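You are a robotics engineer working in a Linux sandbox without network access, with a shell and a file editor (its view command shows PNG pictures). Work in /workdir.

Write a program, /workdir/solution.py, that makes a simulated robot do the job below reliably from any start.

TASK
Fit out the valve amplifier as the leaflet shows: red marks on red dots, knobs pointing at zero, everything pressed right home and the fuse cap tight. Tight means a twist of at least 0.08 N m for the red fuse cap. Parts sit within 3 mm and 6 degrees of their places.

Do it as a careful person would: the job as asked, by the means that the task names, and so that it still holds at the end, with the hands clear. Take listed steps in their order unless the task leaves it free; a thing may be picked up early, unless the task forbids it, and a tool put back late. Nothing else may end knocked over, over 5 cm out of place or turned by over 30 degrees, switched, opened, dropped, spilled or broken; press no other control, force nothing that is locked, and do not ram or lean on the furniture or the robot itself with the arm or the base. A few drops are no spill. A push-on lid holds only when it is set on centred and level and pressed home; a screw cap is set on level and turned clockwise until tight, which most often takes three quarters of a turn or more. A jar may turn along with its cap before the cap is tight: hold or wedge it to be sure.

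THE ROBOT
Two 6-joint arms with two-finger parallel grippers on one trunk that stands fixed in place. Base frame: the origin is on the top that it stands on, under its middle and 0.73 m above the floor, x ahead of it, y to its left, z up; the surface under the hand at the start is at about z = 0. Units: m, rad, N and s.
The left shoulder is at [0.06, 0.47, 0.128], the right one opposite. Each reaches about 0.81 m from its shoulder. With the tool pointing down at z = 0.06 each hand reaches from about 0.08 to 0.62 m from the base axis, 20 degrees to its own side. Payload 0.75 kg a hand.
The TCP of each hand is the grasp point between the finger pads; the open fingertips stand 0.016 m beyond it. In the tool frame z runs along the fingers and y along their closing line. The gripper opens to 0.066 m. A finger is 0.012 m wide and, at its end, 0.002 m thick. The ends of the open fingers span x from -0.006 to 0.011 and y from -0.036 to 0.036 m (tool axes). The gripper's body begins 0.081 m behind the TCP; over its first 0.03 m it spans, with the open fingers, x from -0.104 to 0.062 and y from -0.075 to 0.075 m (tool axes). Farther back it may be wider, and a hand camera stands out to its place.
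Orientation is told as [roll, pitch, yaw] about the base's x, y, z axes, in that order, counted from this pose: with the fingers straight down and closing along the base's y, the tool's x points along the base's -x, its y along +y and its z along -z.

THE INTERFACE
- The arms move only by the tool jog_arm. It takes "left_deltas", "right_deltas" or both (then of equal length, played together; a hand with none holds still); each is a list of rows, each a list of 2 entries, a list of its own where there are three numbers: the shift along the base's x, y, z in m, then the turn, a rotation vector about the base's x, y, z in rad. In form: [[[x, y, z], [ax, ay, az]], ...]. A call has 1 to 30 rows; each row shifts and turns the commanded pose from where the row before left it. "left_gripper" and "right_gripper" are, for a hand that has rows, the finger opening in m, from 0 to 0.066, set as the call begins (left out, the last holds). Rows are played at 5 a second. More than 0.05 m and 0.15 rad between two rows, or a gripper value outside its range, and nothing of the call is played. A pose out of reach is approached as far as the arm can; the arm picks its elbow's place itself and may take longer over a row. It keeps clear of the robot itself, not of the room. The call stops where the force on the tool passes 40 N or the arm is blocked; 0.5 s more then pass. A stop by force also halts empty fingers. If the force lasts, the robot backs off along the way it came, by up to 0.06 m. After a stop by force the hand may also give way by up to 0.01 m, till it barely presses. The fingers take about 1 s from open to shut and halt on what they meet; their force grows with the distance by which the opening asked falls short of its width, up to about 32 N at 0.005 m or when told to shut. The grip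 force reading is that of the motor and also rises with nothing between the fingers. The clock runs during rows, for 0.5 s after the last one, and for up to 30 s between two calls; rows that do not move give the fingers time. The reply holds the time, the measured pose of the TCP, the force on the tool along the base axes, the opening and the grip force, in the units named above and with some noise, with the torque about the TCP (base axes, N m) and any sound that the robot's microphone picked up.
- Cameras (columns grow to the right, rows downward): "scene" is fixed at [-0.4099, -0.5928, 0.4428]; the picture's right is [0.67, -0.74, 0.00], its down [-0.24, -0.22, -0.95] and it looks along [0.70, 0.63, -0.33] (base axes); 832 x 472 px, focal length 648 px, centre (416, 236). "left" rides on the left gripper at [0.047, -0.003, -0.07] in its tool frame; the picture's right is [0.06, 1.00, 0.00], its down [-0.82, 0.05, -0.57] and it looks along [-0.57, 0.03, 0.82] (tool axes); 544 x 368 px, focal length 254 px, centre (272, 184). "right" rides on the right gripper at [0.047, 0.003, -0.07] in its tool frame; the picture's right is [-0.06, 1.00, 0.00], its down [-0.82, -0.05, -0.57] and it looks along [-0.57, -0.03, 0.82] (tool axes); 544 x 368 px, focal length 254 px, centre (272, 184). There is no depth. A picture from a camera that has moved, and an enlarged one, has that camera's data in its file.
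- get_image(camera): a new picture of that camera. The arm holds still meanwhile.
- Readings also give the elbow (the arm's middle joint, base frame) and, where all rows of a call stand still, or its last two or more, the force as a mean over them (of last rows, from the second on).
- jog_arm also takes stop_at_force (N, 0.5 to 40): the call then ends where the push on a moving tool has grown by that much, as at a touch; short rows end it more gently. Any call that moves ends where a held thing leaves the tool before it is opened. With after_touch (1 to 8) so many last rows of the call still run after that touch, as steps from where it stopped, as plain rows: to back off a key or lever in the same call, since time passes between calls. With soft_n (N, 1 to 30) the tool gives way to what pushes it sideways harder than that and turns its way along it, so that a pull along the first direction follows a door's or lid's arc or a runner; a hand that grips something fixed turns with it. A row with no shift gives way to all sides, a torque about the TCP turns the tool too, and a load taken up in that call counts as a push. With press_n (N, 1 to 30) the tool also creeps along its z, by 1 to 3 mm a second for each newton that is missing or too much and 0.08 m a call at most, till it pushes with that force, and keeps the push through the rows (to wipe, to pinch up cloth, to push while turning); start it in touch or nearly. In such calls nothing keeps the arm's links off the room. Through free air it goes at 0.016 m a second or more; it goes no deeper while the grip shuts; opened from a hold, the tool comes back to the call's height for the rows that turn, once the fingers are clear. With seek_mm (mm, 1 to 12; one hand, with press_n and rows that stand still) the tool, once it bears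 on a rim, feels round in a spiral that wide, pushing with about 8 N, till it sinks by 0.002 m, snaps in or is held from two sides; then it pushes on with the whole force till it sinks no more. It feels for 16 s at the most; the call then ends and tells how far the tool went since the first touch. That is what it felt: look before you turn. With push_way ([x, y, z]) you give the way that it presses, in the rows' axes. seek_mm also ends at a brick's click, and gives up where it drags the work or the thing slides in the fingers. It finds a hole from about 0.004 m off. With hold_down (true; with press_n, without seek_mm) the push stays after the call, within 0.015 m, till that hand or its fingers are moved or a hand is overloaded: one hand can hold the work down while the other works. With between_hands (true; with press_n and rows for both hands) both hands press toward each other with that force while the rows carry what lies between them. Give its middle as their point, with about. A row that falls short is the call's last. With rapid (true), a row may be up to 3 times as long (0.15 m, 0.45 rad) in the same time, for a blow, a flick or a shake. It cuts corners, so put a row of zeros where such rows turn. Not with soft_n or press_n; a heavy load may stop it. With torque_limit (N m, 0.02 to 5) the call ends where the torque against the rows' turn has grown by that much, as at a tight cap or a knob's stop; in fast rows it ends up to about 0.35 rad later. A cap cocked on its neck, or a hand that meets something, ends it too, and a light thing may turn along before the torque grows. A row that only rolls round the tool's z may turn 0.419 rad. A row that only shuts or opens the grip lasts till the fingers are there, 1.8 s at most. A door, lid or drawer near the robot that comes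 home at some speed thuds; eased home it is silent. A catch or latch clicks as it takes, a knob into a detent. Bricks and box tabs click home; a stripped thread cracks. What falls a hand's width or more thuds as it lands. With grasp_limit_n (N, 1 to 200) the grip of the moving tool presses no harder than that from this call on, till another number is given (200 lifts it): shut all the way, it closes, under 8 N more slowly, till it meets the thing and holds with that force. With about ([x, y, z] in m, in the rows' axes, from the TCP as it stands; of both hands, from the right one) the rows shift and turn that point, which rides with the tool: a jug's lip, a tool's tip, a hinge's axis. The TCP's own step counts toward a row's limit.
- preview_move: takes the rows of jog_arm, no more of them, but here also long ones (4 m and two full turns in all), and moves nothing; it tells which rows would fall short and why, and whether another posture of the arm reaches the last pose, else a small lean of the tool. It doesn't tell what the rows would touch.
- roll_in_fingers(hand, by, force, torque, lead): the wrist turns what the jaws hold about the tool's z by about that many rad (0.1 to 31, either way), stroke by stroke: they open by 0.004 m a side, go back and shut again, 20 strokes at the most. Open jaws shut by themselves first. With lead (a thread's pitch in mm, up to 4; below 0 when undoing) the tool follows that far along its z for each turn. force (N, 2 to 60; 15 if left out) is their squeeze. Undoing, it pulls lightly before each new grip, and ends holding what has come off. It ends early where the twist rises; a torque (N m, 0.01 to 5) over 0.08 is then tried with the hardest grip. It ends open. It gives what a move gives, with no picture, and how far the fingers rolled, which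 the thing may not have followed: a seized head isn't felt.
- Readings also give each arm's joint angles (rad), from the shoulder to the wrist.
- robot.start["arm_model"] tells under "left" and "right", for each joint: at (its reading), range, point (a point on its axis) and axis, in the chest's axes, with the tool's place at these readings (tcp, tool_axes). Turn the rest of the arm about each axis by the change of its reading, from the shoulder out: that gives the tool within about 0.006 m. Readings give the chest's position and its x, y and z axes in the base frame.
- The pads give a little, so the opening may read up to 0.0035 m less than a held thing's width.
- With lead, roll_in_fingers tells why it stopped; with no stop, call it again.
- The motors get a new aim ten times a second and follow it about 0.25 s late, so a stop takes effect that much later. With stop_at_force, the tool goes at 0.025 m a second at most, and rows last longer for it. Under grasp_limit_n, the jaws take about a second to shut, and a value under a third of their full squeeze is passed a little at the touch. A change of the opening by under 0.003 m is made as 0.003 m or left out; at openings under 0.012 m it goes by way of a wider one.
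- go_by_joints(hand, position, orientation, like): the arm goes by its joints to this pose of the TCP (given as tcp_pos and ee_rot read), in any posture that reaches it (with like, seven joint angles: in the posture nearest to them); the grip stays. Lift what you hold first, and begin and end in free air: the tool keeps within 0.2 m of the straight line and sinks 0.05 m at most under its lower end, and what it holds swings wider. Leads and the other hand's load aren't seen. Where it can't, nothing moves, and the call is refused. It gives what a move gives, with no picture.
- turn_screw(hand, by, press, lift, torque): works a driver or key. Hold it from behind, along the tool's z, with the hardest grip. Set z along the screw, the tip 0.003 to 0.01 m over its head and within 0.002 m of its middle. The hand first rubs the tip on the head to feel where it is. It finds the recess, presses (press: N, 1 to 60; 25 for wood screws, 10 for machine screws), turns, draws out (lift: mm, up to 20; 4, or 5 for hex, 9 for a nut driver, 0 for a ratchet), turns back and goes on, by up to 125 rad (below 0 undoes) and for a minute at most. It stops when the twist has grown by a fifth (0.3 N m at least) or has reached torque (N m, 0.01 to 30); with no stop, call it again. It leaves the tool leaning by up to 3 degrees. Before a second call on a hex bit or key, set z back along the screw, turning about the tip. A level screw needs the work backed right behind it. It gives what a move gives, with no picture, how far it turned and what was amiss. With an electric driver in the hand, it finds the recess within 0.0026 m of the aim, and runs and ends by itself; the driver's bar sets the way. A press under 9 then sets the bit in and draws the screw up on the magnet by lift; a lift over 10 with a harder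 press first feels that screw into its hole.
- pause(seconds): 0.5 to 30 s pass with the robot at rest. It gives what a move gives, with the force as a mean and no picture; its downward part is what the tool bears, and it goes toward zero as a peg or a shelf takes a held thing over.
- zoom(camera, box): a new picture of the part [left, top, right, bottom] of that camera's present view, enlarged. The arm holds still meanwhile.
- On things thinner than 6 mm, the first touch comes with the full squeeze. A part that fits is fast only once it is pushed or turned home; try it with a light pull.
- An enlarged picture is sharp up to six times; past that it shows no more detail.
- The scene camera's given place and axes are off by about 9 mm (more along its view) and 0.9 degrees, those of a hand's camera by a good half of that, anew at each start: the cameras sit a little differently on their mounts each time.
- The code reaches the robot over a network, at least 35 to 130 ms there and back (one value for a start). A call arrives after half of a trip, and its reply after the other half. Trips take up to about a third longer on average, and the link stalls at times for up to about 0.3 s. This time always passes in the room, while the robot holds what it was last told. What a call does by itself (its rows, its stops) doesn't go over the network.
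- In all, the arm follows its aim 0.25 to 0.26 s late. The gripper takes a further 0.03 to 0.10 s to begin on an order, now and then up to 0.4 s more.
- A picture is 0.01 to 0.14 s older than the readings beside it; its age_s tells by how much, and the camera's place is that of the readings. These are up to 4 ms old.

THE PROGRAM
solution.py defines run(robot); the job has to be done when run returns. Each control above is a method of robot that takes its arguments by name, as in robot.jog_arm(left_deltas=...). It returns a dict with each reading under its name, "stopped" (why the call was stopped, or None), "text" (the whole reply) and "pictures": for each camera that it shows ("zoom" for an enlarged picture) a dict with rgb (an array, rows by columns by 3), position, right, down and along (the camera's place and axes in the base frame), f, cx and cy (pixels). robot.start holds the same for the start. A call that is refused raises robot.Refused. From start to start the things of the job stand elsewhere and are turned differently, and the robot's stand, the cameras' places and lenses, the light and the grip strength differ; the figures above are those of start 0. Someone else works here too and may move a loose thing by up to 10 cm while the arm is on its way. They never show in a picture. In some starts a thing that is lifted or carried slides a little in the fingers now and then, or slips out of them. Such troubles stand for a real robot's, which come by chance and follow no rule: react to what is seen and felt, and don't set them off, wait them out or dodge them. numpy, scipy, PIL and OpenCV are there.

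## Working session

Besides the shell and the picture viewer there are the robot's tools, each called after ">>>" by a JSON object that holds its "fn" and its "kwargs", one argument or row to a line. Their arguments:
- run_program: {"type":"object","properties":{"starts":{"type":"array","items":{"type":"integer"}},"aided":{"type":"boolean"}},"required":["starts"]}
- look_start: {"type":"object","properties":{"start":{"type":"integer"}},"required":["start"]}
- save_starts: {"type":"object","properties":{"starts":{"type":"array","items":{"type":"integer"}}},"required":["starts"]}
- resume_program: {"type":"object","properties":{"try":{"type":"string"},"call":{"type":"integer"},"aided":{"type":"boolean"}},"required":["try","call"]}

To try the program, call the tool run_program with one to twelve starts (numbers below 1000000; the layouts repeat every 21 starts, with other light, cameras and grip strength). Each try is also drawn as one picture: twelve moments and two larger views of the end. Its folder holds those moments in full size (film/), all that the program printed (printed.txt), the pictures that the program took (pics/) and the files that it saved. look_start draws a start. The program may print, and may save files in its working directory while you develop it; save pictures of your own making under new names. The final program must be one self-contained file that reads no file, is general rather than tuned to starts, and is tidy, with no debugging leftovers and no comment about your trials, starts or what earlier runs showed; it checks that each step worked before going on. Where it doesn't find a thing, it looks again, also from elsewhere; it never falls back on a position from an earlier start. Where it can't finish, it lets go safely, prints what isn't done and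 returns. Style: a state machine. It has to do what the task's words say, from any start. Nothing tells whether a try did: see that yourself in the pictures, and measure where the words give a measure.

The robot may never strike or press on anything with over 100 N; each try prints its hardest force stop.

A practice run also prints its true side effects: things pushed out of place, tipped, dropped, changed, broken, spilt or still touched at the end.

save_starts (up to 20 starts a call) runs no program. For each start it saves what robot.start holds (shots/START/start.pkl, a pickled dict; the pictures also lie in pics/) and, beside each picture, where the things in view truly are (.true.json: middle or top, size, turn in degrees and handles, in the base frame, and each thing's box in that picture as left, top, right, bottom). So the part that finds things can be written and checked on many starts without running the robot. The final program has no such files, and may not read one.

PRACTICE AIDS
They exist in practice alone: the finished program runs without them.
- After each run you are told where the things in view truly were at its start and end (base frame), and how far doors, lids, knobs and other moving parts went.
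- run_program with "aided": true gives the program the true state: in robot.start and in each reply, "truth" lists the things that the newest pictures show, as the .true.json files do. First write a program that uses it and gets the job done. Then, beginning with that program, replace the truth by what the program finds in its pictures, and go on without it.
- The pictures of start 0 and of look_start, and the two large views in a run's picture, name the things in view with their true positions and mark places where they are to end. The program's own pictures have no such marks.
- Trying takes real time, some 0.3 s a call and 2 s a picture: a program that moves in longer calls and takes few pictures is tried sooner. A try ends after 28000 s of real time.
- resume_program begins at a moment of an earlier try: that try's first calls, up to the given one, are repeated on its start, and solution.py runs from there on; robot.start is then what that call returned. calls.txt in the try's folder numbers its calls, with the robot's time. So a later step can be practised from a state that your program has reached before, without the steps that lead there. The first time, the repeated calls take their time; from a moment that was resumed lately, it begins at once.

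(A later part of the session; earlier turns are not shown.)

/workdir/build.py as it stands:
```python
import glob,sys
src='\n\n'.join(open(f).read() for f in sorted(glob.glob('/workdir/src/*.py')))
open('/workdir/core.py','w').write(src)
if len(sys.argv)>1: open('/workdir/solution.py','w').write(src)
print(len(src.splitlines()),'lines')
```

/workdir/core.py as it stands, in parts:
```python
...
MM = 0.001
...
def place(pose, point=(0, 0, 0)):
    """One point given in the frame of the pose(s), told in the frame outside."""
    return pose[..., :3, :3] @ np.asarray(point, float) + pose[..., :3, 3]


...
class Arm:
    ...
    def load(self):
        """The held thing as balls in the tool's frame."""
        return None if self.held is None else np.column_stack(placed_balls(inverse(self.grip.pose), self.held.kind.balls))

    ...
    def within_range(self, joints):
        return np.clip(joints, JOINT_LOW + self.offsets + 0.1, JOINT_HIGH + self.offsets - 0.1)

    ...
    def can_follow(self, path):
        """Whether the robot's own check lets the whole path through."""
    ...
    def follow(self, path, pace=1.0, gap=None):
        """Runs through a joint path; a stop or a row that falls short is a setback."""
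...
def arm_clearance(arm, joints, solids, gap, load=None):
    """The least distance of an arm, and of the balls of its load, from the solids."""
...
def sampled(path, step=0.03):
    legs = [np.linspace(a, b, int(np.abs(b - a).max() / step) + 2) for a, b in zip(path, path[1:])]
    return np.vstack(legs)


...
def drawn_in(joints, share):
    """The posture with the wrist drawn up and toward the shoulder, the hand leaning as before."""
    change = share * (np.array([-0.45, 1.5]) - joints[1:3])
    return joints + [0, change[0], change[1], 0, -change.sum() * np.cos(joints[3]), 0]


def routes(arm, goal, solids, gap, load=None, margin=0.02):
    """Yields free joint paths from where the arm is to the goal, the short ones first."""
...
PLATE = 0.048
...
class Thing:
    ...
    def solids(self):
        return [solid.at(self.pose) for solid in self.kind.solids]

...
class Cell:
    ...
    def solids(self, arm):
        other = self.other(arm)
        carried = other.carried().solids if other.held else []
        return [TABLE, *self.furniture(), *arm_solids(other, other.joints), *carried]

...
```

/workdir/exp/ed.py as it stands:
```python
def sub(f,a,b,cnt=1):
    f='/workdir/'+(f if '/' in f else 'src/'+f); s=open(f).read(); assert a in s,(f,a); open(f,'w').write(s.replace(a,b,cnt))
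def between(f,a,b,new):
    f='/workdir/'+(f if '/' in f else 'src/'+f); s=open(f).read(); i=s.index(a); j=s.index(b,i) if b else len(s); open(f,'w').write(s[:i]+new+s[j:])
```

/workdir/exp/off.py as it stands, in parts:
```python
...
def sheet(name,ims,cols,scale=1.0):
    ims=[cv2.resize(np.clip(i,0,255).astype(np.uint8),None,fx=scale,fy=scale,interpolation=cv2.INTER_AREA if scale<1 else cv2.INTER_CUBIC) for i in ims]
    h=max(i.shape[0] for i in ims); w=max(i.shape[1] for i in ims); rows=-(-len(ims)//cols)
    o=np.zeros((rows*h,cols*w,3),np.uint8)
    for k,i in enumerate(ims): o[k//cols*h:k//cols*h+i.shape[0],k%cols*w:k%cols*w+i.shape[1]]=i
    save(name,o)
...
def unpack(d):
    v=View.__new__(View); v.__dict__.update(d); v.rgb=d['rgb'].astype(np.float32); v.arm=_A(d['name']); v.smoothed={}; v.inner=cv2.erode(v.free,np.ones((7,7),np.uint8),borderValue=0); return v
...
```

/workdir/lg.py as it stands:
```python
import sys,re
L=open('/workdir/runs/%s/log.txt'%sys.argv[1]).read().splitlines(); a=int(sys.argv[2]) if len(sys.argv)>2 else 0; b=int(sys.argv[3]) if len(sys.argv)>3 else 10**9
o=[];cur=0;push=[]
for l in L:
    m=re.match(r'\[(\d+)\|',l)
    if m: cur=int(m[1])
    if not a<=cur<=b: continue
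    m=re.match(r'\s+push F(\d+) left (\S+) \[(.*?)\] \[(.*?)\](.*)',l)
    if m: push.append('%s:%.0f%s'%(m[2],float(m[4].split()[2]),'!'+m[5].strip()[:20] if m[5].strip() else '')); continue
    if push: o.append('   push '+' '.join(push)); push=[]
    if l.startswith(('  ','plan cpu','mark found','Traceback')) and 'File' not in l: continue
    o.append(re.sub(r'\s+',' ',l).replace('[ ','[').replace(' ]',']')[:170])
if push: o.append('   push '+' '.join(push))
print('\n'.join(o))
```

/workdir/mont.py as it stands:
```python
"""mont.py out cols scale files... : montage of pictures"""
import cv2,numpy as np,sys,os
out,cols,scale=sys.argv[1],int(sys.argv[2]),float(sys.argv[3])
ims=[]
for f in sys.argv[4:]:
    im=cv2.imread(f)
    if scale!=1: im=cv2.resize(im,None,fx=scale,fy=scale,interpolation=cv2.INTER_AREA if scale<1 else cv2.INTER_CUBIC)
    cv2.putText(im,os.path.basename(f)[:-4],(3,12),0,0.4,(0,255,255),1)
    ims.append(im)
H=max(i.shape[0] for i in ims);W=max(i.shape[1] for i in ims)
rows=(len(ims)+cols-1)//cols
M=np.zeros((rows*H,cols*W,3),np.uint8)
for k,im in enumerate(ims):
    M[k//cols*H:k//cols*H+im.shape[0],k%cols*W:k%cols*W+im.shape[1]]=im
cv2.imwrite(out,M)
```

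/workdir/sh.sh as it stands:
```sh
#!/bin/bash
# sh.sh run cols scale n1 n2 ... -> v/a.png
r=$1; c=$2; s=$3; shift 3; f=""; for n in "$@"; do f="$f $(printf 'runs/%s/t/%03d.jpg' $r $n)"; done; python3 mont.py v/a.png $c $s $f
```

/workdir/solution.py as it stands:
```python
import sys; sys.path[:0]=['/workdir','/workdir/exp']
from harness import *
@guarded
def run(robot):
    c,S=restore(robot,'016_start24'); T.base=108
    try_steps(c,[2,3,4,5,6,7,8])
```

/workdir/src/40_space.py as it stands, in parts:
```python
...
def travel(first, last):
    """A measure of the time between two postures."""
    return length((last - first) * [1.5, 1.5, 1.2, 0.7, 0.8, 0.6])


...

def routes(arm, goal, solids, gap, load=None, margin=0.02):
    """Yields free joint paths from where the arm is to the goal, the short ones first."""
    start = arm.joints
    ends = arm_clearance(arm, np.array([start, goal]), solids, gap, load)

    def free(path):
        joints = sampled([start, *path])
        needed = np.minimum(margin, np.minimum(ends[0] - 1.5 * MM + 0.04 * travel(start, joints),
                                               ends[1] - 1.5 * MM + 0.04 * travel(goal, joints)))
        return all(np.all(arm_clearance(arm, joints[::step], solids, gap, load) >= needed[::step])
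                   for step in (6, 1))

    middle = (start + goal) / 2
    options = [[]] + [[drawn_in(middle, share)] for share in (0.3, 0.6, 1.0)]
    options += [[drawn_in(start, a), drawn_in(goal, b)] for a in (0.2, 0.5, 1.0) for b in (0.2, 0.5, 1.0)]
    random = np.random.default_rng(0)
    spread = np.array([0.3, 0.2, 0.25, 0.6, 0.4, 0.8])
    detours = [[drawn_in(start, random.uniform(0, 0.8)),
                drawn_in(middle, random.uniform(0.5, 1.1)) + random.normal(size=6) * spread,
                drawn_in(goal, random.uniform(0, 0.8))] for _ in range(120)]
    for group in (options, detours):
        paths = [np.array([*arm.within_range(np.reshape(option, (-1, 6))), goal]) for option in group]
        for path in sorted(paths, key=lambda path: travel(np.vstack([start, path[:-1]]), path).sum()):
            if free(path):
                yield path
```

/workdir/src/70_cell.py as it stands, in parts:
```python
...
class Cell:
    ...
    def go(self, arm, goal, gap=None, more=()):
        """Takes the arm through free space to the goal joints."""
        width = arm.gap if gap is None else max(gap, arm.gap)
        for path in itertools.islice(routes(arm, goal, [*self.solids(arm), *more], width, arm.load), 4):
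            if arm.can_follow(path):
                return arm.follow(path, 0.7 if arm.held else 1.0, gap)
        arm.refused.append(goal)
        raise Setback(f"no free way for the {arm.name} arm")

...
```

```bash
cd /workdir && python3 lg.py 022_start24 | grep -v -e settle -e CHECKP -e "] slid" -e "] place"
```

```text
[111|186] locate [1] valve block 0.70 d [3.8 3.3 2.5 -0.1 0.5 89.8] 
[114|189] locate [2] large valve 0.56 d [1.6 5.2 2.1 0.1 -0. 105.] 
[114|189] mark [3] large valve 0.56 d [0.4 0.2 0.6 -0.2 0.2 2.2] mark 0.00 0
[117|193] mark [4] large valve 0.42 d [-0.9 -0.4 -1.4 0.7 0.3 -109.4] mark 0.40 24
[120|196] mark [5] large valve 0.43 d [-1.1 -0.5 -1.7 0.1 -0.1 -106.1] mark 0.53 50
[120|196] grip left cost 0.17 h54 w39 tilt 15 eye [-4. -70. 119.]
[123|199] last look [6] large valve 0.49 d [0.5 -0.5 0.5 -0.4 0.1 -0.] 
[126|204] closed 35.2 F 32.9 miss [-0.3 0.2 0.7 -0.1 -0.2 -0.]
[128|206] held [7] large valve 0.53 d [-0. -0.1 -0. 0. -0.3 0.7] 
[131|209] held [8] large valve 0.50 d [-0.3 0.1 0.3 0.2 0.4 0.7] 
[135|216] measure [9, 10] large valve 0.53 d [0.1 0.3 -0.9 -0.4 -0.2 -0.3] counts (19, 42) ERR [1.6 -0.8 33.6 0.1 0. 0.3]
[141|222] measure [11, 12] large valve 0.50 d [0.1 -0. 0. 0. -0.1 -0.1] counts (19, 39) ERR [-0.1 0. 5.7 -0. -0.2 -0.3]
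   push 23.5:1 23.1:2 18.4:0 18.3:2 14.9:2 12.5:8 10.2:5 9.6:6 8.5:7 8.4:11 8.0:15 7.7:16 7.0:20 2.4:20 2.4:17 2.4:24 2.2:23 -0.1:23
short -0.003085589207250323
[162|241] measure [13, 14] large valve 0.55 d [0.1 -1. 3.6 -0.5 -0.4 -0.3] counts (17, 37) ERR [0.1 -0.3 -16.1 -0.2 -0.3 -0.1]
[170|254] locate [16] valve block 0.78 d [0.6 0.1 0.2 -0.4 -0.5 0.] 
[173|256] locate [17] capacitor 0.73 d [3.4 0.8 5.4 -0.1 -4.8 -0.] 
[173|256] mark [18] capacitor 0.66 d [0.1 -0.1 0. -0.1 -0.2 -18.6] mark 0.00 0
[176|259] mark [19] capacitor 0.55 d [0.2 -0.6 -0.1 0.2 -0.2 -27.1] mark 0.00 14
[179|265] mark [20] capacitor 0.48 d [-0.2 0.1 -0.1 0.3 -0.3 87.7] mark 0.52 46
[179|265] grip left cost 8.26 h32 w34 tilt 68 eye [93. 9. 16.]
[182|272] last look [21] capacitor 0.72 d [0.7 0.2 0.4 0.3 -0.5 -0.] 
[185|277] closed 31.8 F 33.3 miss [-0.4 -0.7 0.4 0.2 0.4 -0.3]
[187|279] held [22] capacitor 0.49 d [-0.2 0.7 -0.5 -0.2 0.1 6.8] 
[190|285] held [23] capacitor 0.35 d [-0.1 -0.5 0. -0.7 0.2 -9.3] 
[195|296] above rest [0.8 0.1 21. 0.2 -0. 0.3]
   push 20.9:-0 17.6:2 14.2:2 11.5:1 8.1:2 5.0:2 4.5:8
[208|310] locate [24] capacitor 0.63 d [-0.1 0.2 1.1 -0. -1.8 -45.] 
[208|310] mark [25] capacitor 0.68 d [0. 0.2 -0.3 0.3 -1. 45.3] mark 0.65 18
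[208|310] grip left cost 4.22 h32 w34 tilt 22 eye [16. 4. 126.]
[211|314] last look [26] capacitor 0.86 d [-0.1 -0.2 0.6 -0. 0. 0.] 
[214|319] closed 32.2 F 33.0 miss [0.4 -0.1 0.6 -0.3 -0.1 -0.]
[216|321] held [27] capacitor 0.79 d [0.5 -0.3 -1.2 0. 0.5 1.4] 
[216|321] GO FAILED no free way for the left arm [-0.91 0.85 0.62 -0.24 1.36 -2.49]
[216|321] STEP FAILED 3 Traceback (most recent call last):
 File "/workdir/exp/harness.py", line 97, in try_steps
 File "/workdir/exp/harness.py", line 70, in simple_step
 File "/workdir/core.py", line 1851, in arrive
 File "/workdir/exp/harness.py", line 91, in go
 File "/workdir/core.py", line 1474, in go
core.Setback: no free way for the left arm

[220|325] held [28] capacitor 0.81 d [0. -0.1 -0.3 -0.1 -0. 0.9] 
[223|332] above rest [0.2 -0.2 19.6 0. 0. -0.]
   push 22.6:1 19.5:1 17.2:1 14.8:2 11.5:2 8.3:1 4.3:2 4.2:9
[240|353] locate [29] fuse 0.56 d [2.1 1.4 -0.5 0. 0. 87.] 
[240|353] grip right cost 0.37 h27 w6 tilt 7 eye [-30. 17. 118.]
[243|358] last look [30] fuse 0.88 d [0.4 0. -0.1 -0. 0. -0.] 
[248|367] closed 4.8 F 33.2 miss [-0.6 -1.9 0.4 0.5 0.2 -0.]
[250|370] held [31] fuse 0.00 d [0. 0. 0. 0. 0. 0.] 
[253|372] held [32] fuse 0.00 d [0. 0. 0. 0. -0. 0.] 
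[256|376] holder [33] holder 0.58 d [0.1 0.4 -0.1 -0. -0. -0.] 
[257|376] holder [34] holder 0.83 d [-0.1 0. -0.2 -0. 0. -0.] 
[257|376] measure [35, 36] fuse 0.46 d [-0.9 0. 2.1 0.3 1. -0.] counts (17, 30) ERR [-1.3 0.5 52.1 0.7 0.8 -0.1]
[260|379] holder [37] holder 0.52 d [0.1 0.2 -0.1 0. -0. -0.] 
[261|379] holder [38] holder 0.76 d [-0. 0. -0.1 -0. 0. 0.] 
[261|379] measure [39, 40] fuse 0.76 d [-0.3 -0.1 -0.3 0.2 0.9 -0.] counts (12, 30) ERR [-0. -0.8 21.2 -0.1 0.7 -0.2]
   push 22.1:8 22.1:12 22.1:11 22.0:16 22.0:17
short 0.0189965265747436
[268|385] holder [41] holder 0.52 d [0. 0.2 -0.1 0. -0. -0.] 
[269|385] holder [42] holder 0.77 d [-0. 0. -0.1 -0. 0. -0.] 
[269|385] measure [43, 44] fuse 0.67 d [0.7 -0.5 0.1 -1.5 -4.7 -0.] counts (12, 30) ERR [1.6 -0.8 19.2 -1.1 -4.7 -0.]
[277|396] locate [46] fuse cap 0.65 d [-2.9 0.5 0.4 0.2 0.9 -103.] 
[277|396] grip right cost 0.56 h14 w22 tilt 0 eye [43. 14. 94.]
[280|403] last look [47] fuse cap 0.72 d [0.5 0.3 0.6 0.1 -0.1 0.] 
[283|408] closed 20.4 F 32.5 miss [-0.9 1.4 1.4 0.2 -0.3 0.3]
[285|410] held [48] fuse cap 0.72 d [-0.4 -1.6 -2.5 0.3 -0.4 -0.] 
[289|419] held [49] fuse cap 0.62 d [0.2 0.1 0. -0.2 -0.3 -0.] 
[292|423] holder [50] holder 0.41 d [0.1 0.2 -0.2 0. 0. 0.] 
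[293|423] holder [51] holder 0.42 d [-0.2 -0.2 -0. 0. -0. -0.] 
[293|423] measure [52, 53] fuse cap 0.41 d [0.3 -0.4 -0.5 2.5 -4.4 0.] counts (13, 27) ERR [1.5 -0.7 36.5 2. -4.4 0.3]
[300|436] holder [54] holder 0.67 d [-0.1 0.2 -0. 0. 0. 0.] 
[301|436] holder [55] holder 0.53 d [-0.3 -0.1 -0. 0. -0. -0.] 
[301|436] measure [56, 57] fuse cap 0.44 d [0.5 0.6 -0.6 2.9 -4.9 0.] counts (10, 26) ERR [0.3 0. 9.1 2.6 -5.2 -0.]
[302|436] holder [58] holder 0.72 d [-0.1 0.1 -0. 0. -0. -0.] 
[303|436] holder [59] holder 0.54 d [-0.2 0. -0. -0. -0. -0.] 
[303|436] measure [60, 61] fuse cap 0.45 d [0.1 0.1 0. 0.8 -1. 0.] counts (10, 27) ERR [0.4 0.1 9.1 3.4 -6.1 0.]
[304|436] holder [62] holder 0.69 d [-0. 0.1 -0. 0. -0. 0.] 
[305|436] holder [63] holder 0.52 d [-0.1 0. -0. 0. -0. -0.] 
[305|436] measure [64, 65] fuse cap 0.46 d [-0. -0. -0.2 0.5 -0.5 0.] counts (10, 27) ERR [0.4 0.1 8.9 3.9 -6.6 0.]
[306|436] holder [66] holder 0.70 d [-0. 0.1 -0. 0. -0. 0.] 
[307|436] holder [67] holder 0.52 d [-0.1 0. -0. 0. -0. -0.] 
[307|436] measure [68, 69] fuse cap 0.46 d [-0. 0. -0.1 0.3 -0.1 0.] counts (10, 27) ERR [0.4 0.2 8.7 4.3 -6.8 0.1]
[308|436] holder [70] holder 0.69 d [-0. 0.1 -0. 0. -0. 0.] 
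[309|436] holder [71] holder 0.54 d [-0.1 0.1 -0. 0. -0. -0.] 
[309|436] measure [72, 73] fuse cap 0.46 d [-0. 0. 0. 0.2 0.1 0.] counts (10, 27) ERR [0.4 0.2 8.7 4.4 -6.6 0.1]
   push 7.3:7 5.0:2 4.8:5 3.7:11 3.6:12
short 0.000564743317026994
[316|443] holder [74] holder 0.67 d [-0.1 -0.6 -0. 0. -0. 0.] 
[317|443] holder [75] holder 0.48 d [-0.3 -0.2 -0. 0. 0. 0.] 
[317|443] measure [76, 77] fuse cap 0.63 d [1.2 0.6 2.4 -0. 0.1 0.] counts (6, 28) ERR [0.5 0.3 3.1 0.1 0.6 -0.2]
t: 505.0
left_tcp_pos: [0.285, 0.0767, 0.165]
left_ee_rot: [-0.941, 0.646, 0.447]
left_wrist_force: [0.7, -0.8, 0.0]
left_mean force: [-0.11, -0.04, -0.54]
left_moment: [0.0, -0.03, -0.02]
left_opening: 0.0659
left_finger_force: 0.1
left_joint angles: [0.78, 0.003, 0.0, 2.166, 1.525, 0.653, 0.389]
left_elbow: [0.1031, 0.4271, 0.428]
right_tcp_pos: [0.3247, -0.1107, 0.0686]
right_ee_rot: [0.019, -0.203, -0.222]
right_wrist_force: [0.3, 1.3, -0.2]
right_mean force: [0.68, 0.86, 0.33]
right_moment: [-0.06, 0.04, -0.02]
right_opening: 0.0655
right_finger_force: 0.1
right_joint angles: [1.018, 0.34, 0.0, 1.667, -0.211, 1.059, 1.333]
right_elbow: [0.1421, -0.3371, 0.3909]
chest position: [0.0001, -0.0001, 0.128]
chest axes: [[1.0, 0.0, 0.0], [0.0, 1.0, 0.0], [0.0, 0.0, 1.0]]
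fingers rolled: 2.112
strokes: 3
stopped: the twist at the wrist rose to the torque asked for
[326|514] locate [79] large knob 0.56 d [-4.6 -1.1 0.3 0.2 0.1 -114.] 
[326|514] mark [80] large knob 0.69 d [0. 0. 0.2 0.2 0.1 114.1] mark 0.94 32
[326|514] grip left cost 4.69 h13 w32 tilt 45 eye [15. -99. 41.]
[329|524] last look [81] large knob 0.65 d [0. -0.2 -0. -0.3 0.1 0.] 
[332|529] closed 30.7 F 32.6 miss [0.7 -0.1 1.1 0.1 0.2 -0.2]
[334|532] held [82] large knob 0.75 d [-0.3 5.3 0.5 0.7 1. 11.6] 
[337|536] held [83] large knob 0.73 d [-0. 0.1 -0. 0.1 0.1 0.] 
[342|548] above rest [-1.1 -0.9 6.2 -0.2 0.3 -0.1]
   push 7.3:2 5.1:3 5.0:5 5.0:8
[352|559] locate [84] large knob 0.60 d [1.6 2. 1.1 -0.4 -0.4 -150.] 
[352|559] mark [85] large knob 0.70 d [0. 0. -0.2 -0.1 -0.1 151.] mark 0.93 34
[352|559] grip left cost 1.06 h13 w32 tilt 0 eye [-24. -45. 103.]
[355|562] last look [86] large knob 0.58 d [0.3 -0.2 0.2 0.1 -0.1 0.] 
[358|567] closed 31.1 F 33.0 miss [-0.3 -0.3 1.3 0. -0.2 -0.]
[360|569] held [87] large knob 0.64 d [0.3 -0.6 -0.1 -0.1 -0.1 -0.4] 
[363|575] held [88] large knob 0.64 d [-0.1 -0.1 0. 0. 0.2 0.] 
[367|579] measure [89, 90] large knob 0.55 d [0.2 0.3 -0.8 -0.3 0.2 -0.1] counts (11, 32) ERR [-0.7 -0.5 41.2 -0.4 0.6 -0.4]
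[371|582] measure [91, 92] large knob 0.60 d [0. 0.1 -0.2 0.2 0.1 0.2] counts (9, 28) ERR [0.2 0.2 14.6 0.2 0.1 0.4]
   push 15.1:2 12.1:3 9.0:2 6.6:2 4.0:3 3.8:7 3.8:11 3.6:15 2.6:16 2.5:19 2.5:20 2.5:21 2.5:23 1.1:25 1.0:24 -1.1:25
short -0.004095980370670772
[390|598] measure [93, 94] large knob 0.62 d [0.1 0.2 3.9 -0.5 0.3 0.2] counts (8, 24) ERR [0.1 0.1 -0.4 -0.5 0.3 0.3]
[398|608] locate [96] small knob 0.59 d [-4.6 1.3 0.5 0.1 -0.1 -140.] 
[398|608] mark [97] small knob 0.69 d [-0. 0. 0.1 0.1 0. 139.6] mark 0.92 22
[398|608] grip left cost 1.46 h12 w22 tilt 15 eye [15. 22. 110.]
[401|610] last look [98] small knob 0.60 d [0.1 -0.2 -0.4 0. 0.1 -0.] 
[404|615] closed 21.8 F 33.2 miss [1. -0.1 1.3 0.3 -0.2 0.2]
[406|617] held [99] small knob 0.62 d [0.3 -0.1 -0.2 0.4 0.5 -0.3] 
[410|627] held [100] small knob 0.58 d [-0.5 0.5 0.2 0. -0.2 0.3] 
[410|627] GO FAILED no free way for the right arm [1.13 0.01 2.48 -2.99 0.53 -0.16]
[414|630] measure [101, 102] small knob 0.53 d [-0. -0.1 -1.7 1.3 -1. 0.] counts (13, 25) ERR [1.7 2.6 43.3 1.9 -1.2 0.2]
[422|642] measure [103, 104] small knob 0.56 d [0.1 0.2 1.2 -0.7 0.6 0.] counts (13, 18) ERR [-0.3 0.1 15.1 -0.6 0.8 0.1]
   push 15.2:2 14.5:2 9.0:3 6.6:2 4.9:3 4.2:4 4.0:8 4.0:12 4.0:15 3.1:17 3.1:22 3.1:26 3.1:28 3.1:31 3.1:35
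short 0.0001157199783311481
[440|658] measure [105, 106] small knob 0.58 d [0.2 0.1 0.7 0.4 -0.3 0.1] counts (13, 16) ERR [0.1 0.3 0.4 0.7 -0.2 -0.]
[448|672] locate [108] guard 0.60 d [3.4 -2.1 -0. -0.4 -0.1 -0.1] 
[448|672] grip right cost 5.33 h125 w48 tilt 60 eye [-7. 46. 204.]
[451|678] last look [109] guard 0.57 d [-0.1 0.9 -0.4 -0.3 -0.1 0.1] 
[456|687] closed 47.4 F 32.6 miss [-0.9 -1. 0.4 0.5 -0.3 0.6]
[458|690] held [110] guard 0.46 d [1.1 -0.6 -0.5 -0.2 -0. 0.1] 
[461|695] held [111] guard 0.42 d [-0.1 0.9 0.5 0.4 0. -0.] 
[464|702] above rest [0. -0.6 4.4 -0.1 0. 0.1]
   push 6.3:0 3.8:1 3.6:3 3.3:7
[474|713] locate [112] guard 0.48 d [-1.4 -0.2 0.2 0.6 0.2 179.4] 
[474|713] grip left cost 0.62 h125 w12 tilt 23 eye [79. 5. 184.]
[479|723] last look [113] guard 0.48 d [1.1 -2.4 0.5 -0.6 0.3 0.4] 
[482|728] closed 11.5 F 33.1 miss [1.2 0.1 0.4 0.2 -0. 0.1]
[484|730] held [114] guard 0.47 d [0.2 -1.2 -0.1 -0.9 -0.1 -0.1] 
[487|735] held [115] guard 0.46 d [-0. -0.7 -0.1 -0.4 0. 0.1] 
[491|741] measure [116, 117] guard 0.42 d [-0.2 0.8 -0.1 0.4 -0.1 -0.2] counts (0, 27) ERR [0.1 -2.6 104.3 -0.7 0.1 0.2]
[495|746] measure [118, 119] guard 0.44 d [-1.1 2. -0.5 1.2 0.5 0.] counts (0, 21) ERR [-0.9 2.1 2.9 1.2 0.4 0.1]
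[501|755] measure [120, 121] guard 0.44 d [-0.1 0.4 -0.2 0.1 0. -0.1] counts (0, 25) ERR [-0.2 -0.4 3.2 -0.3 -0.1 -0.2]
   push 15.3:-2 15.1:1 9.9:0 6.9:0 4.8:0 4.0:6 3.9:9 3.8:12 3.8:12 3.8:17 3.6:19 3.7:19 3.7:23 -1.4:22
short -0.004354891830757709
[518|770] measure [122, 123] guard 0.19 d [-1. -2.4 0.8 -1.8 -0.9 -0.8] counts (0, 21) ERR [-0.9 0.4 -15. -0.7 -0.4 -0.5]
[518|770] STEP FAILED 8 Traceback (most recent call last):
 File "/workdir/exp/harness.py", line 97, in try_steps
 File "/workdir/exp/harness.py", line 70, in simple_step
 File "/workdir/core.py", line 1902, in measure
core.Setback: the guard does not show where the fingers should hold it

[522|778] held [124] guard 0.45 d [-4.4 -2.2 -2. -0.6 0.9 0.2] 
[527|789] above rest [0.5 -0. 4.1 0.1 -0.1 -0.]
   push 7.8:4 7.0:6 4.0:10 4.1:11
```

```bash
cd /workdir && ./sh.sh 022_start24 3 0.9 30 31 39 40 43 44 && python3 - <<'E'
import pickle
C=pickle.load(open('runs/022_start24/calls.pkl','rb'))
keys=set()
for i,(n,k,r) in enumerate(C):
    for a in r:
        if a not in keys: keys.add(a)
    for l in r['text'].splitlines():
        if 'sound' in l or 'heard' in l: print(i+109,l)
print(sorted(keys))
last={}
for i,(n,k,r) in enumerate(C):
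    for t in r.get('truth') or []:
        if t['name'] in('ceramic fuse','red fuse cap','valve guard','large cream knob','small cream knob','large valve'):
            c=t['centre']
            if abs(c[2]-last.get(t['name'],0))>0.0002 and c[2]<0.13 and c[2]>0.05: print(i+109,t['name'],c,t['size'],t['yaw'],t['tilt'])
            last[t['name']]=c[2]
E
```

```text
155 heard: snap
380 heard: snap
432 heard: snap
515 heard: snap
519 heard: pop
['1.11 times; it has an f, cx and cy of its own', '1.12 times; it has an f, cx and cy of its own', '1.18 times; it has an f, cx and cy of its own', '1.19 times; it has an f, cx and cy of its own', '1.26 times; it has an f, cx and cy of its own', '1.27 times; it has an f, cx and cy of its own', '1.33 times; it has an f, cx and cy of its own', '1.34 times; it has an f, cx and cy of its own', '1.36 times; it has an f, cx and cy of its own', '1.48 times; it has an f, cx and cy of its own', '1.49 times; it has an f, cx and cy of its own', '1.59 times; it has an f, cx and cy of its own', '1.61 times; it has an f, cx and cy of its own', '1.62 times; it has an f, cx and cy of its own', '1.63 times; it has an f, cx and cy of its own', '1.64 times; it has an f, cx and cy of its own', '1.66 times; it has an f, cx and cy of its own', '1.75 times; it has an f, cx and cy of its own', '1.79 times; it has an f, cx and cy of its own', '1.81 times; it has an f, cx and cy of its own', '1.83 times; it has an f, cx and cy of its own', '1.84 times; it has an f, cx and cy of its own', '1.85 times; it has an f, cx and cy of its own', '1.92 times; it has an f, cx and cy of its own', '1.93 times; it has an f, cx and cy of its own', '1.96 times; it has an f, cx and cy of its own', '1.98 times; it has an f, cx and cy of its own', '2.00 times; it has an f, cx and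 cy of its own', '2.09 times; it has an f, cx and cy of its own', '2.10 times; it has an f, cx and cy of its own', '2.18 times; it has an f, cx and cy of its own', '2.19 times; it has an f, cx and cy of its own', '2.20 times; it has an f, cx and cy of its own', '2.24 times; it has an f, cx and cy of its own', '2.26 times; it has an f, cx and cy of its own', '2.28 times; it has an f, cx and cy of its own', '2.30 times; it has an f, cx and cy of its own', '2.32 times; it has an f, cx and cy of its own', '2.39 times; it has an f, cx and cy of its own', '2.41 times; it has an f, cx and cy of its own', '2.47 times; it has an f, cx and cy of its own', '2.67 times; it has an f, cx and cy of its own', '2.69 times; it has an f, cx and cy of its own', '2.71 times; it has an f, cx and cy of its own', '2.75 times; it has an f, cx and cy of its own', '2.79 times; it has an f, cx and cy of its own', '2.82 times; it has an f, cx and cy of its own', '2.83 times; it has an f, cx and cy of its own', '2.99 times; it has an f, cx and cy of its own', '3.09 times; it has an f, cx and cy of its own', '3.12 times; it has an f, cx and cy of its own', '3.17 times; it has an f, cx and cy of its own', '3.22 times; it has an f, cx and cy of its own', '3.40 times; it has an f, cx and cy of its own', '3.41 times; it has an f, cx and cy of its own', '3.56 times; it has an f, cx and cy of its own', '3.72 times; it has an f, cx and cy of its own', '3.97 times; it has an f, cx and cy of its own', '4.04 times; it has an f, cx and cy of its own', '4.18 times; it has an f, cx and cy of its own', '4.25 times; it has an f, cx and cy of its own', '4.42 times; it has an f, cx and cy of its own', '4.97 times; it has an f, cx and cy of its own', '4.99 times; it has an f, cx and cy of its own', 'chest axes', 'chest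 position', 'every row is in reach', 'fingers rolled', 'heard', "left joints allow a turn about the tool's z of", 'left_ee_rot', 'left_elbow', 'left_finger_force', 'left_joint angles', 'left_mean force', 'left_moment', 'left_opening', 'left_tcp_pos', 'left_wrist_force', "right joints allow a turn about the tool's z of", 'right_ee_rot', 'right_elbow', 'right_finger_force', 'right_joint angles', 'right_mean force', 'right_moment', 'right_opening', 'right_tcp_pos', 'right_wrist_force', 'stopped', 'strokes', 't', 'taken', 'text', 'truth']
109 large valve [0.338, 0.237, 0.059] [0.039, 0.039, 0.107] -105.0 0
127 large valve [0.338, 0.239, 0.116] [0.039, 0.039, 0.107] -105.0 1
136 large valve [0.386, 0.012, 0.124] [0.039, 0.039, 0.107] -85.0 0
137 large valve [0.387, 0.012, 0.111] [0.039, 0.039, 0.107] -85.0 1
139 large valve [0.386, 0.012, 0.11] [0.039, 0.039, 0.107] -85.0 0
142 large valve [0.386, 0.013, 0.109] [0.039, 0.039, 0.107] -85.0 0
144 large valve [0.385, 0.013, 0.104] [0.039, 0.039, 0.107] -85.0 0
146 large valve [0.386, 0.012, 0.1] [0.039, 0.039, 0.107] -85.0 0
147 large valve [0.386, 0.012, 0.098] [0.039, 0.039, 0.107] -85.0 0
148 large valve [0.386, 0.012, 0.096] [0.039, 0.039, 0.107] -85.0 0
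149 large valve [0.386, 0.012, 0.095] [0.039, 0.039, 0.107] -85.0 0
150 large valve [0.386, 0.012, 0.094] [0.039, 0.039, 0.107] -85.0 0
152 large valve [0.386, 0.012, 0.093] [0.039, 0.039, 0.107] -85.0 0
154 large valve [0.387, 0.012, 0.092] [0.039, 0.039, 0.107] -85.0 1
155 large valve [0.386, 0.012, 0.089] [0.039, 0.039, 0.107] -85.0 0
249 ceramic fuse [0.18, -0.133, 0.082] [0.006, 0.006, 0.032] -89.0 1
252 ceramic fuse [0.328, -0.112, 0.107] [0.006, 0.006, 0.032] -69.0 1
255 ceramic fuse [0.329, -0.112, 0.108] [0.006, 0.006, 0.032] -69.0 0
258 ceramic fuse [0.331, -0.112, 0.099] [0.006, 0.006, 0.032] -69.0 1
259 ceramic fuse [0.33, -0.112, 0.077] [0.006, 0.006, 0.032] -69.0 1
262 ceramic fuse [0.331, -0.112, 0.075] [0.006, 0.006, 0.032] -69.0 1
270 ceramic fuse [0.316, -0.103, 0.058] [0.006, 0.006, 0.032] -128.0 117
284 red fuse cap [0.201, -0.288, 0.074] [0.022, 0.022, 0.022] 102.0 1
288 red fuse cap [0.328, -0.11, 0.102] [0.022, 0.022, 0.022] -117.0 1
294 red fuse cap [0.328, -0.11, 0.094] [0.022, 0.022, 0.022] -118.0 5
295 red fuse cap [0.328, -0.109, 0.08] [0.022, 0.022, 0.022] -118.0 6
296 ceramic fuse [0.315, -0.103, 0.057] [0.006, 0.006, 0.032] -127.0 115
296 red fuse cap [0.327, -0.11, 0.075] [0.022, 0.022, 0.022] -118.0 5
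297 ceramic fuse [0.312, -0.104, 0.059] [0.006, 0.006, 0.032] -118.0 101
297 red fuse cap [0.33, -0.111, 0.076] [0.022, 0.022, 0.022] -118.0 6
298 ceramic fuse [0.299, -0.118, 0.051] [0.006, 0.006, 0.032] -148.0 90
298 red fuse cap [0.327, -0.111, 0.073] [0.022, 0.022, 0.022] -118.0 5
299 red fuse cap [0.329, -0.11, 0.075] [0.022, 0.022, 0.022] -118.0 5
310 red fuse cap [0.328, -0.11, 0.071] [0.022, 0.022, 0.022] -118.0 13
311 red fuse cap [0.327, -0.109, 0.069] [0.022, 0.022, 0.022] -118.0 13
313 red fuse cap [0.328, -0.11, 0.068] [0.022, 0.022, 0.022] -119.0 6
318 red fuse cap [0.329, -0.11, 0.067] [0.022, 0.022, 0.022] 113.0 0
333 large cream knob [0.031, 0.079, 0.069] [0.035, 0.035, 0.019] 126.0 1
336 large cream knob [0.437, 0.334, 0.072] [0.035, 0.035, 0.019] 151.0 1
359 large cream knob [0.432, 0.334, 0.069] [0.035, 0.035, 0.019] 151.0 1
362 large cream knob [0.307, 0.082, 0.101] [0.035, 0.035, 0.019] -85.0 0
368 large cream knob [0.308, 0.08, 0.096] [0.035, 0.035, 0.019] -84.0 1
369 large cream knob [0.307, 0.081, 0.075] [0.035, 0.035, 0.019] -84.0 1
372 large cream knob [0.306, 0.081, 0.072] [0.035, 0.035, 0.019] -84.0 1
373 large cream knob [0.306, 0.081, 0.069] [0.035, 0.035, 0.019] -84.0 1
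374 large cream knob [0.307, 0.081, 0.066] [0.035, 0.035, 0.019] -84.0 1
375 large cream knob [0.307, 0.081, 0.063] [0.035, 0.035, 0.019] -84.0 1
376 large cream knob [0.307, 0.081, 0.061] [0.035, 0.035, 0.019] -84.0 1
380 large cream knob [0.307, 0.081, 0.06] [0.035, 0.035, 0.019] -84.0 0
405 small cream knob [0.199, 0.026, 0.066] [0.025, 0.025, 0.019] 140.0 0
409 small cream knob [0.315, 0.011, 0.104] [0.025, 0.025, 0.019] -84.0 0
415 small cream knob [0.312, 0.013, 0.095] [0.025, 0.025, 0.019] -84.0 2
416 small cream knob [0.316, 0.009, 0.077] [0.025, 0.025, 0.019] -84.0 2
417 small cream knob [0.314, 0.013, 0.073] [0.025, 0.025, 0.019] -84.0 2
418 small cream knob [0.314, 0.01, 0.076] [0.025, 0.025, 0.019] -85.0 2
419 small cream knob [0.313, 0.011, 0.073] [0.025, 0.025, 0.019] -85.0 2
420 small cream knob [0.314, 0.012, 0.075] [0.025, 0.025, 0.019] -84.0 2
423 small cream knob [0.314, 0.011, 0.072] [0.025, 0.025, 0.019] -84.0 1
424 small cream knob [0.315, 0.01, 0.071] [0.025, 0.025, 0.019] -84.0 1
425 small cream knob [0.314, 0.012, 0.066] [0.025, 0.025, 0.019] -85.0 1
426 small cream knob [0.314, 0.011, 0.063] [0.025, 0.025, 0.019] -84.0 1
427 small cream knob [0.314, 0.011, 0.061] [0.025, 0.025, 0.019] -84.0 1
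432 small cream knob [0.314, 0.011, 0.06] [0.025, 0.025, 0.019] -85.0 1
457 valve guard [0.339, -0.287, 0.09] [0.162, 0.064, 0.143] -71.0 89
462 valve guard [0.167, 0.003, 0.077] [0.162, 0.064, 0.143] -150.0 1
463 valve guard [0.167, 0.003, 0.078] [0.162, 0.064, 0.143] -150.0 0
464 valve guard [0.167, 0.002, 0.077] [0.162, 0.064, 0.143] -150.0 0
465 valve guard [0.168, 0.002, 0.074] [0.162, 0.064, 0.143] -150.0 1
466 valve guard [0.168, 0.001, 0.072] [0.162, 0.064, 0.143] -150.0 1
483 valve guard [0.168, 0.006, 0.124] [0.162, 0.064, 0.143] -150.0 1
493 valve guard [0.381, 0.06, 0.124] [0.162, 0.064, 0.143] -85.0 1
496 valve guard [0.381, 0.06, 0.127] [0.162, 0.064, 0.143] -85.0 0
497 valve guard [0.381, 0.061, 0.123] [0.162, 0.064, 0.143] -85.0 0
498 valve guard [0.381, 0.059, 0.127] [0.162, 0.064, 0.143] -85.0 0
499 valve guard [0.382, 0.06, 0.124] [0.162, 0.064, 0.143] -85.0 0
502 valve guard [0.38, 0.061, 0.122] [0.162, 0.064, 0.143] -85.0 0
504 valve guard [0.381, 0.061, 0.117] [0.162, 0.064, 0.143] -85.0 0
505 valve guard [0.381, 0.061, 0.114] [0.162, 0.064, 0.143] -85.0 0
506 valve guard [0.381, 0.061, 0.112] [0.162, 0.064, 0.143] -85.0 0
507 valve guard [0.382, 0.061, 0.111] [0.162, 0.064, 0.143] -85.0 0
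515 valve guard [0.382, 0.061, 0.11] [0.162, 0.064, 0.143] -85.0 0
523 valve guard [0.466, 0.331, 0.078] [0.162, 0.064, 0.143] -120.0 4
524 valve guard [0.466, 0.329, 0.076] [0.162, 0.064, 0.143] -120.0 3
526 valve guard [0.465, 0.329, 0.077] [0.162, 0.064, 0.143] -120.0 3
527 valve guard [0.465, 0.331, 0.076] [0.162, 0.064, 0.143] -120.0 3
528 valve guard [0.465, 0.33, 0.075] [0.162, 0.064, 0.143] -120.0 3
529 valve guard [0.465, 0.33, 0.074] [0.162, 0.064, 0.143] -120.0 2
530 valve guard [0.463, 0.327, 0.072] [0.162, 0.064, 0.143] -121.0 0
```

View /workdir/v/a.png

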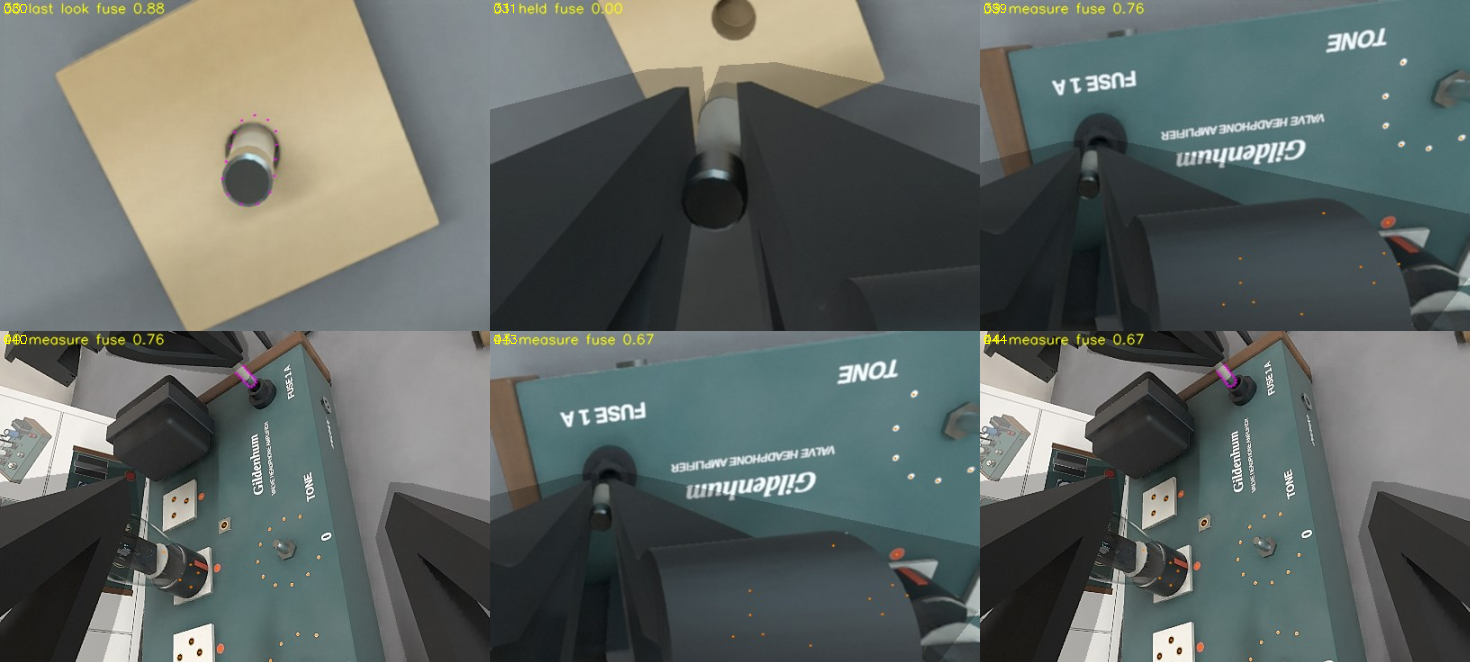

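```bash
cd /workdir && ls runs/022_start24/cp && cat > exp/t10.py <<'E'
import sys; sys.path[:0]=['/workdir','/workdir/exp']
from harness import *
import harness,glob
for f in sorted(glob.glob('/workdir/runs/022_start24/cp/go*.pkl')):
    c,arm,goal=pickle.load(open(f,'rb'))
    S=c.solids(arm); print(f,arm.name,arm.joints,goal,arm.gap)
    ends=arm_clearance(arm,np.array([arm.joints,goal]),S,arm.gap,arm.load); print('ends',ends*1000)
    for k,j in enumerate((arm.joints,goal)):
        d=[float(arm_clearance(arm,j[None],[s],arm.gap,arm.load)[0]) for s in S]; i=np.argsort(d)[:3]; print([(int(a),round(d[a]*1000,1),place(S[a].pose).round(3),S[a].half) for a in i])
    print(len(list(itertools.islice(routes(arm,goal,S,arm.gap,arm.load),6))))
    for sh in (0.2,0.5,1):
        p=sampled([arm.joints,*arm.within_range(np.array([drawn_in(arm.joints,sh),drawn_in(goal,sh)])),goal]); print(sh,(arm_clearance(arm,p,S,arm.gap,arm.load)[[0,1,2,3,4,5,-8,-7,-6,-5,-4,-3,-2,-1]]*1000).round(),arm_clearance(arm,p,S,arm.gap,arm.load).min())
E
python3 exp/t10.py; python3 - <<'E'
import pickle
C=pickle.load(open('/workdir/runs/022_start24/calls.pkl','rb'))
for i,(n,k,r) in enumerate(C):
    if n=='preview_move' and 'fall short' in r['text']: print(i+109,r['text'][:300])
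E
```

```text
108.pkl
165.pkl
205.pkl
235.pkl
272.pkl
321.pkl
349.pkl
393.pkl
443.pkl
471.pkl
go108.pkl
go302.pkl
/workdir/runs/022_start24/cp/go108.pkl left [-0.98 -0.18  2.23  0.46  1.19  1.22] [-0.91  0.85  0.62 -0.24  1.36 -2.49] 0.0
ends [38.56  7.86]
[(16, 38.6, array([0.31, 0.27, 0.01]), (np.float64(0.062), np.float64(0.062), np.float64(0.0105))), (0, 50.0, array([ 0. ,  0. , -0.5]), (np.float64(2.0), np.float64(2.0), np.float64(0.5))), (2, 50.0, array([0.16, 0.27, 0.01]), (0.015, 0.015, 0.0365))]
[(6, 7.9, array([0.39, 0.01, 0.1 ]), (0.0194, 0.0194, 0.0455)), (18, 9.2, array([ 0.41, -0.1 ,  0.05]), (np.float64(0.030000000000000006), np.float64(0.035), np.float64(0.048))), (17, 29.0, array([0.36, 0.  , 0.02]), (np.float64(0.152), np.float64(0.077), np.float64(0.0245)))]
0
0.2 [39. 48. 50. 50. 50. 50.  5.  3.  7. 10. 14. 18. 14.  8.] 0.0028755520330121928
0.5 [39. 48. 50. 50. 50. 50.  7.  2.  7. 10. 14. 18. 14.  8.] 0.0021506435009959624
1 [39. 48. 50. 50. 50. 50.  7.  2.  7. 10. 14. 18. 14.  8.] 0.0021506435009959624
/workdir/runs/022_start24/cp/go302.pkl right [ 0.16 -0.59  1.81 -0.04  1.72  0.03] [ 1.13  0.01  2.48 -2.99  0.53 -0.16] 0.066
ends [50.   41.76]
[(0, 50.0, array([ 0. ,  0. , -0.5]), (np.float64(2.0), np.float64(2.0), np.float64(0.5))), (1, 50.0, array([ 0.33, -0.11,  0.06]), (0.0032, 0.0032, 0.016)), (2, 50.0, array([0.16, 0.27, 0.01]), (0.015, 0.015, 0.0365))]
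[(10, 41.8, array([ 0.35, -0.28,  0.03]), (np.float64(0.081), np.float64(0.032), np.float64(0.05875))), (8, 45.1, array([ 0.33, -0.11,  0.06]), (0.011, 0.011, 0.011)), (0, 50.0, array([ 0. ,  0. , -0.5]), (np.float64(2.0), np.float64(2.0), np.float64(0.5)))]
0
0.2 [50. 50. 50. 50. 50. 50. 10. 18. 25. 32. 39. 45. 43. 42.] -0.023243063080770374
0.5 [ 50.  50.  50.  50.  50.  50. -19. -17. -12.   0.  15.  31.  43.  42.] -0.019353369201487818
1 [ 50.  50.  50.  50.  50.  50.  -8. -18. -15.  -7.   9.  27.  43.  42.] -0.01834541983443023
```

```bash
cd /workdir
python3 - <<'E'
import sys; sys.path.insert(0,'exp')
from ed import *
between('40_space.py','def routes(',None,'''def explore(arm, start, goal, free, random):
    """A free joint path found by growing a tree from each end, or None."""
    trees = [[start]], [[goal]]
    for attempt in range(400):
        own, other = trees[attempt % 2], trees[1 - attempt % 2]
        scatter = random.normal(size=6) * [0.3, 0.2, 0.25, 0.6, 0.4, 0.8] * random.uniform(0.1, 1.2) ** 2
        aim = arm.within_range(drawn_in(own[random.integers(len(own))][-1], random.uniform(0, 0.8) ** 2) + scatter)
        branch, meeting = (min(tree, key=lambda twig: travel(twig[-1], aim)) for tree in (own, other))
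        if free([branch[-1], aim]):
            own.append([*branch, aim])
            if free([aim, meeting[-1]]):
                path = (own[-1] + meeting[::-1])[::-1 if attempt % 2 else 1]
                for index in range(len(path) - 2, 0, -1):
                    if free([path[index - 1], path[index + 1]]):
                        del path[index]
                return np.array(path)
    return None


def routes(arm, goal, solids, gap, load=None):
    """Yields free joint paths from where the arm is to the goal, each with the pace that suits it."""
    start = arm.joints
    ends = arm_clearance(arm, np.array([start, goal]), solids, gap, load) - 1.5 * MM

    def free(path):
        joints = sampled(path)
        needed = np.minimum(ends[0] + 2 * margin * travel(start, joints), ends[1] + 2 * margin * travel(goal, joints))
        return all(np.all(arm_clearance(arm, joints[::step], solids, gap, load) >= np.minimum(needed[::step], margin))
                   for step in (6, 1))

    options = [[]] + [[drawn_in((start + goal) / 2, share)] for share in (0.3, 0.6, 1.0)]
    options += [[drawn_in(start, a), drawn_in(goal, b)] for a in (0.2, 0.5, 1.0) for b in (0.2, 0.5, 1.0)]
    paths = sorted((np.array([start, *arm.within_range(np.reshape(option, (-1, 6))), goal]) for option in options),
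                   key=lambda path: travel(path[:-1], path[1:]).sum())
    random = np.random.default_rng(0)
    for margin, pace in ((0.02, 1.0), (0.009, 0.4)):
        yield from ((path[1:], pace) for path in itertools.islice(filter(free, paths), 2))
        path = explore(arm, start, goal, free, random)
        if path is not None:
            yield path[1:], 0.6 * pace
''')
sub('70_cell.py','''        for path in itertools.islice(routes(arm, goal, [*self.solids(arm), *more], width, arm.load), 4):
            if arm.can_follow(path):
                return arm.follow(path, 0.7 if arm.held else 1.0, gap)
''','''        for path, pace in routes(arm, goal, [*self.solids(arm), *more], width, arm.load):
            if arm.can_follow(path):
                return arm.follow(path, min(pace, 0.7 if arm.held else 1.0), gap)
''')
E
python3 build.py; sed -i 's/print(len(list(itertools.islice(routes(arm,goal,S,arm.gap,arm.load),6))))/t0=time.time()\n    for p,pace in routes(arm,goal,S,arm.gap,arm.load): print(len(p),pace,travel(np.vstack([arm.joints,p[:-1]]),p).sum(),travel(arm.joints,goal),time.time()-t0)\n    continue/' exp/t10.py; python3 exp/t10.py | grep -v "^\[("
```

```text
1941 lines
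/workdir/runs/022_start24/cp/go108.pkl left [-0.98 -0.18  2.23  0.46  1.19  1.22] [-0.91  0.85  0.62 -0.24  1.36 -2.49] 0.0
ends [38.56  7.86]
2 0.6 3.7786053965803945 3.3645775519024643 0.09697365760803223
2 0.24 3.8988387656127466 3.3645775519024643 0.20720195770263672
/workdir/runs/022_start24/cp/go302.pkl right [ 0.16 -0.59  1.81 -0.04  1.72  0.03] [ 1.13  0.01  2.48 -2.99  0.53 -0.16] 0.066
ends [50.   41.76]
2 0.6 3.4898492528074674 2.958236790211322 0.15617918968200684
1 0.4 2.958236790211322 2.958236790211322 0.16545391082763672
1 0.24 2.958236790211322 2.958236790211322 0.21981287002563477
```

```bash
cd /workdir && cat > exp/t11.py <<'E'
from off import *
S=pickle.load(open('/workdir/runs/016_start21/state.pkl','rb')); print(S.keys())
V=[unpack(d) for d in S['views']]; print(len(V),[ (v.name,place(v.pose).round(2).tolist()) for v in V])
S2=pickle.load(open('/workdir/runs/016_start24/state.pkl','rb')); V2=[unpack(d) for d in S2['views']]; print(len(V2))
sheet('a.png',[v.rgb for v in V[:9]],3,0.9)
E
cd exp && python3 t11.py
```

```text
dict_keys(['truth', 'cal', 'chassis', 'call', 'views', 'start'])
12 [('right', [0.31, -0.2, 0.35]), ('right', [0.29, -0.2, 0.36]), ('right', [0.33, -0.2, 0.34]), ('right', [0.49, -0.2, 0.36]), ('right', [0.21, -0.17, 0.36]), ('left', [0.41, 0.2, 0.34]), ('left', [0.19, 0.35, 0.34]), ('left', [0.19, 0.05, 0.34]), ('left', [0.23, 0.2, 0.36]), ('left', [0.26, 0.15, 0.34]), ('left', [0.23, 0.2, 0.36]), ('left', [0.39, 0.3, 0.34])]
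11
```

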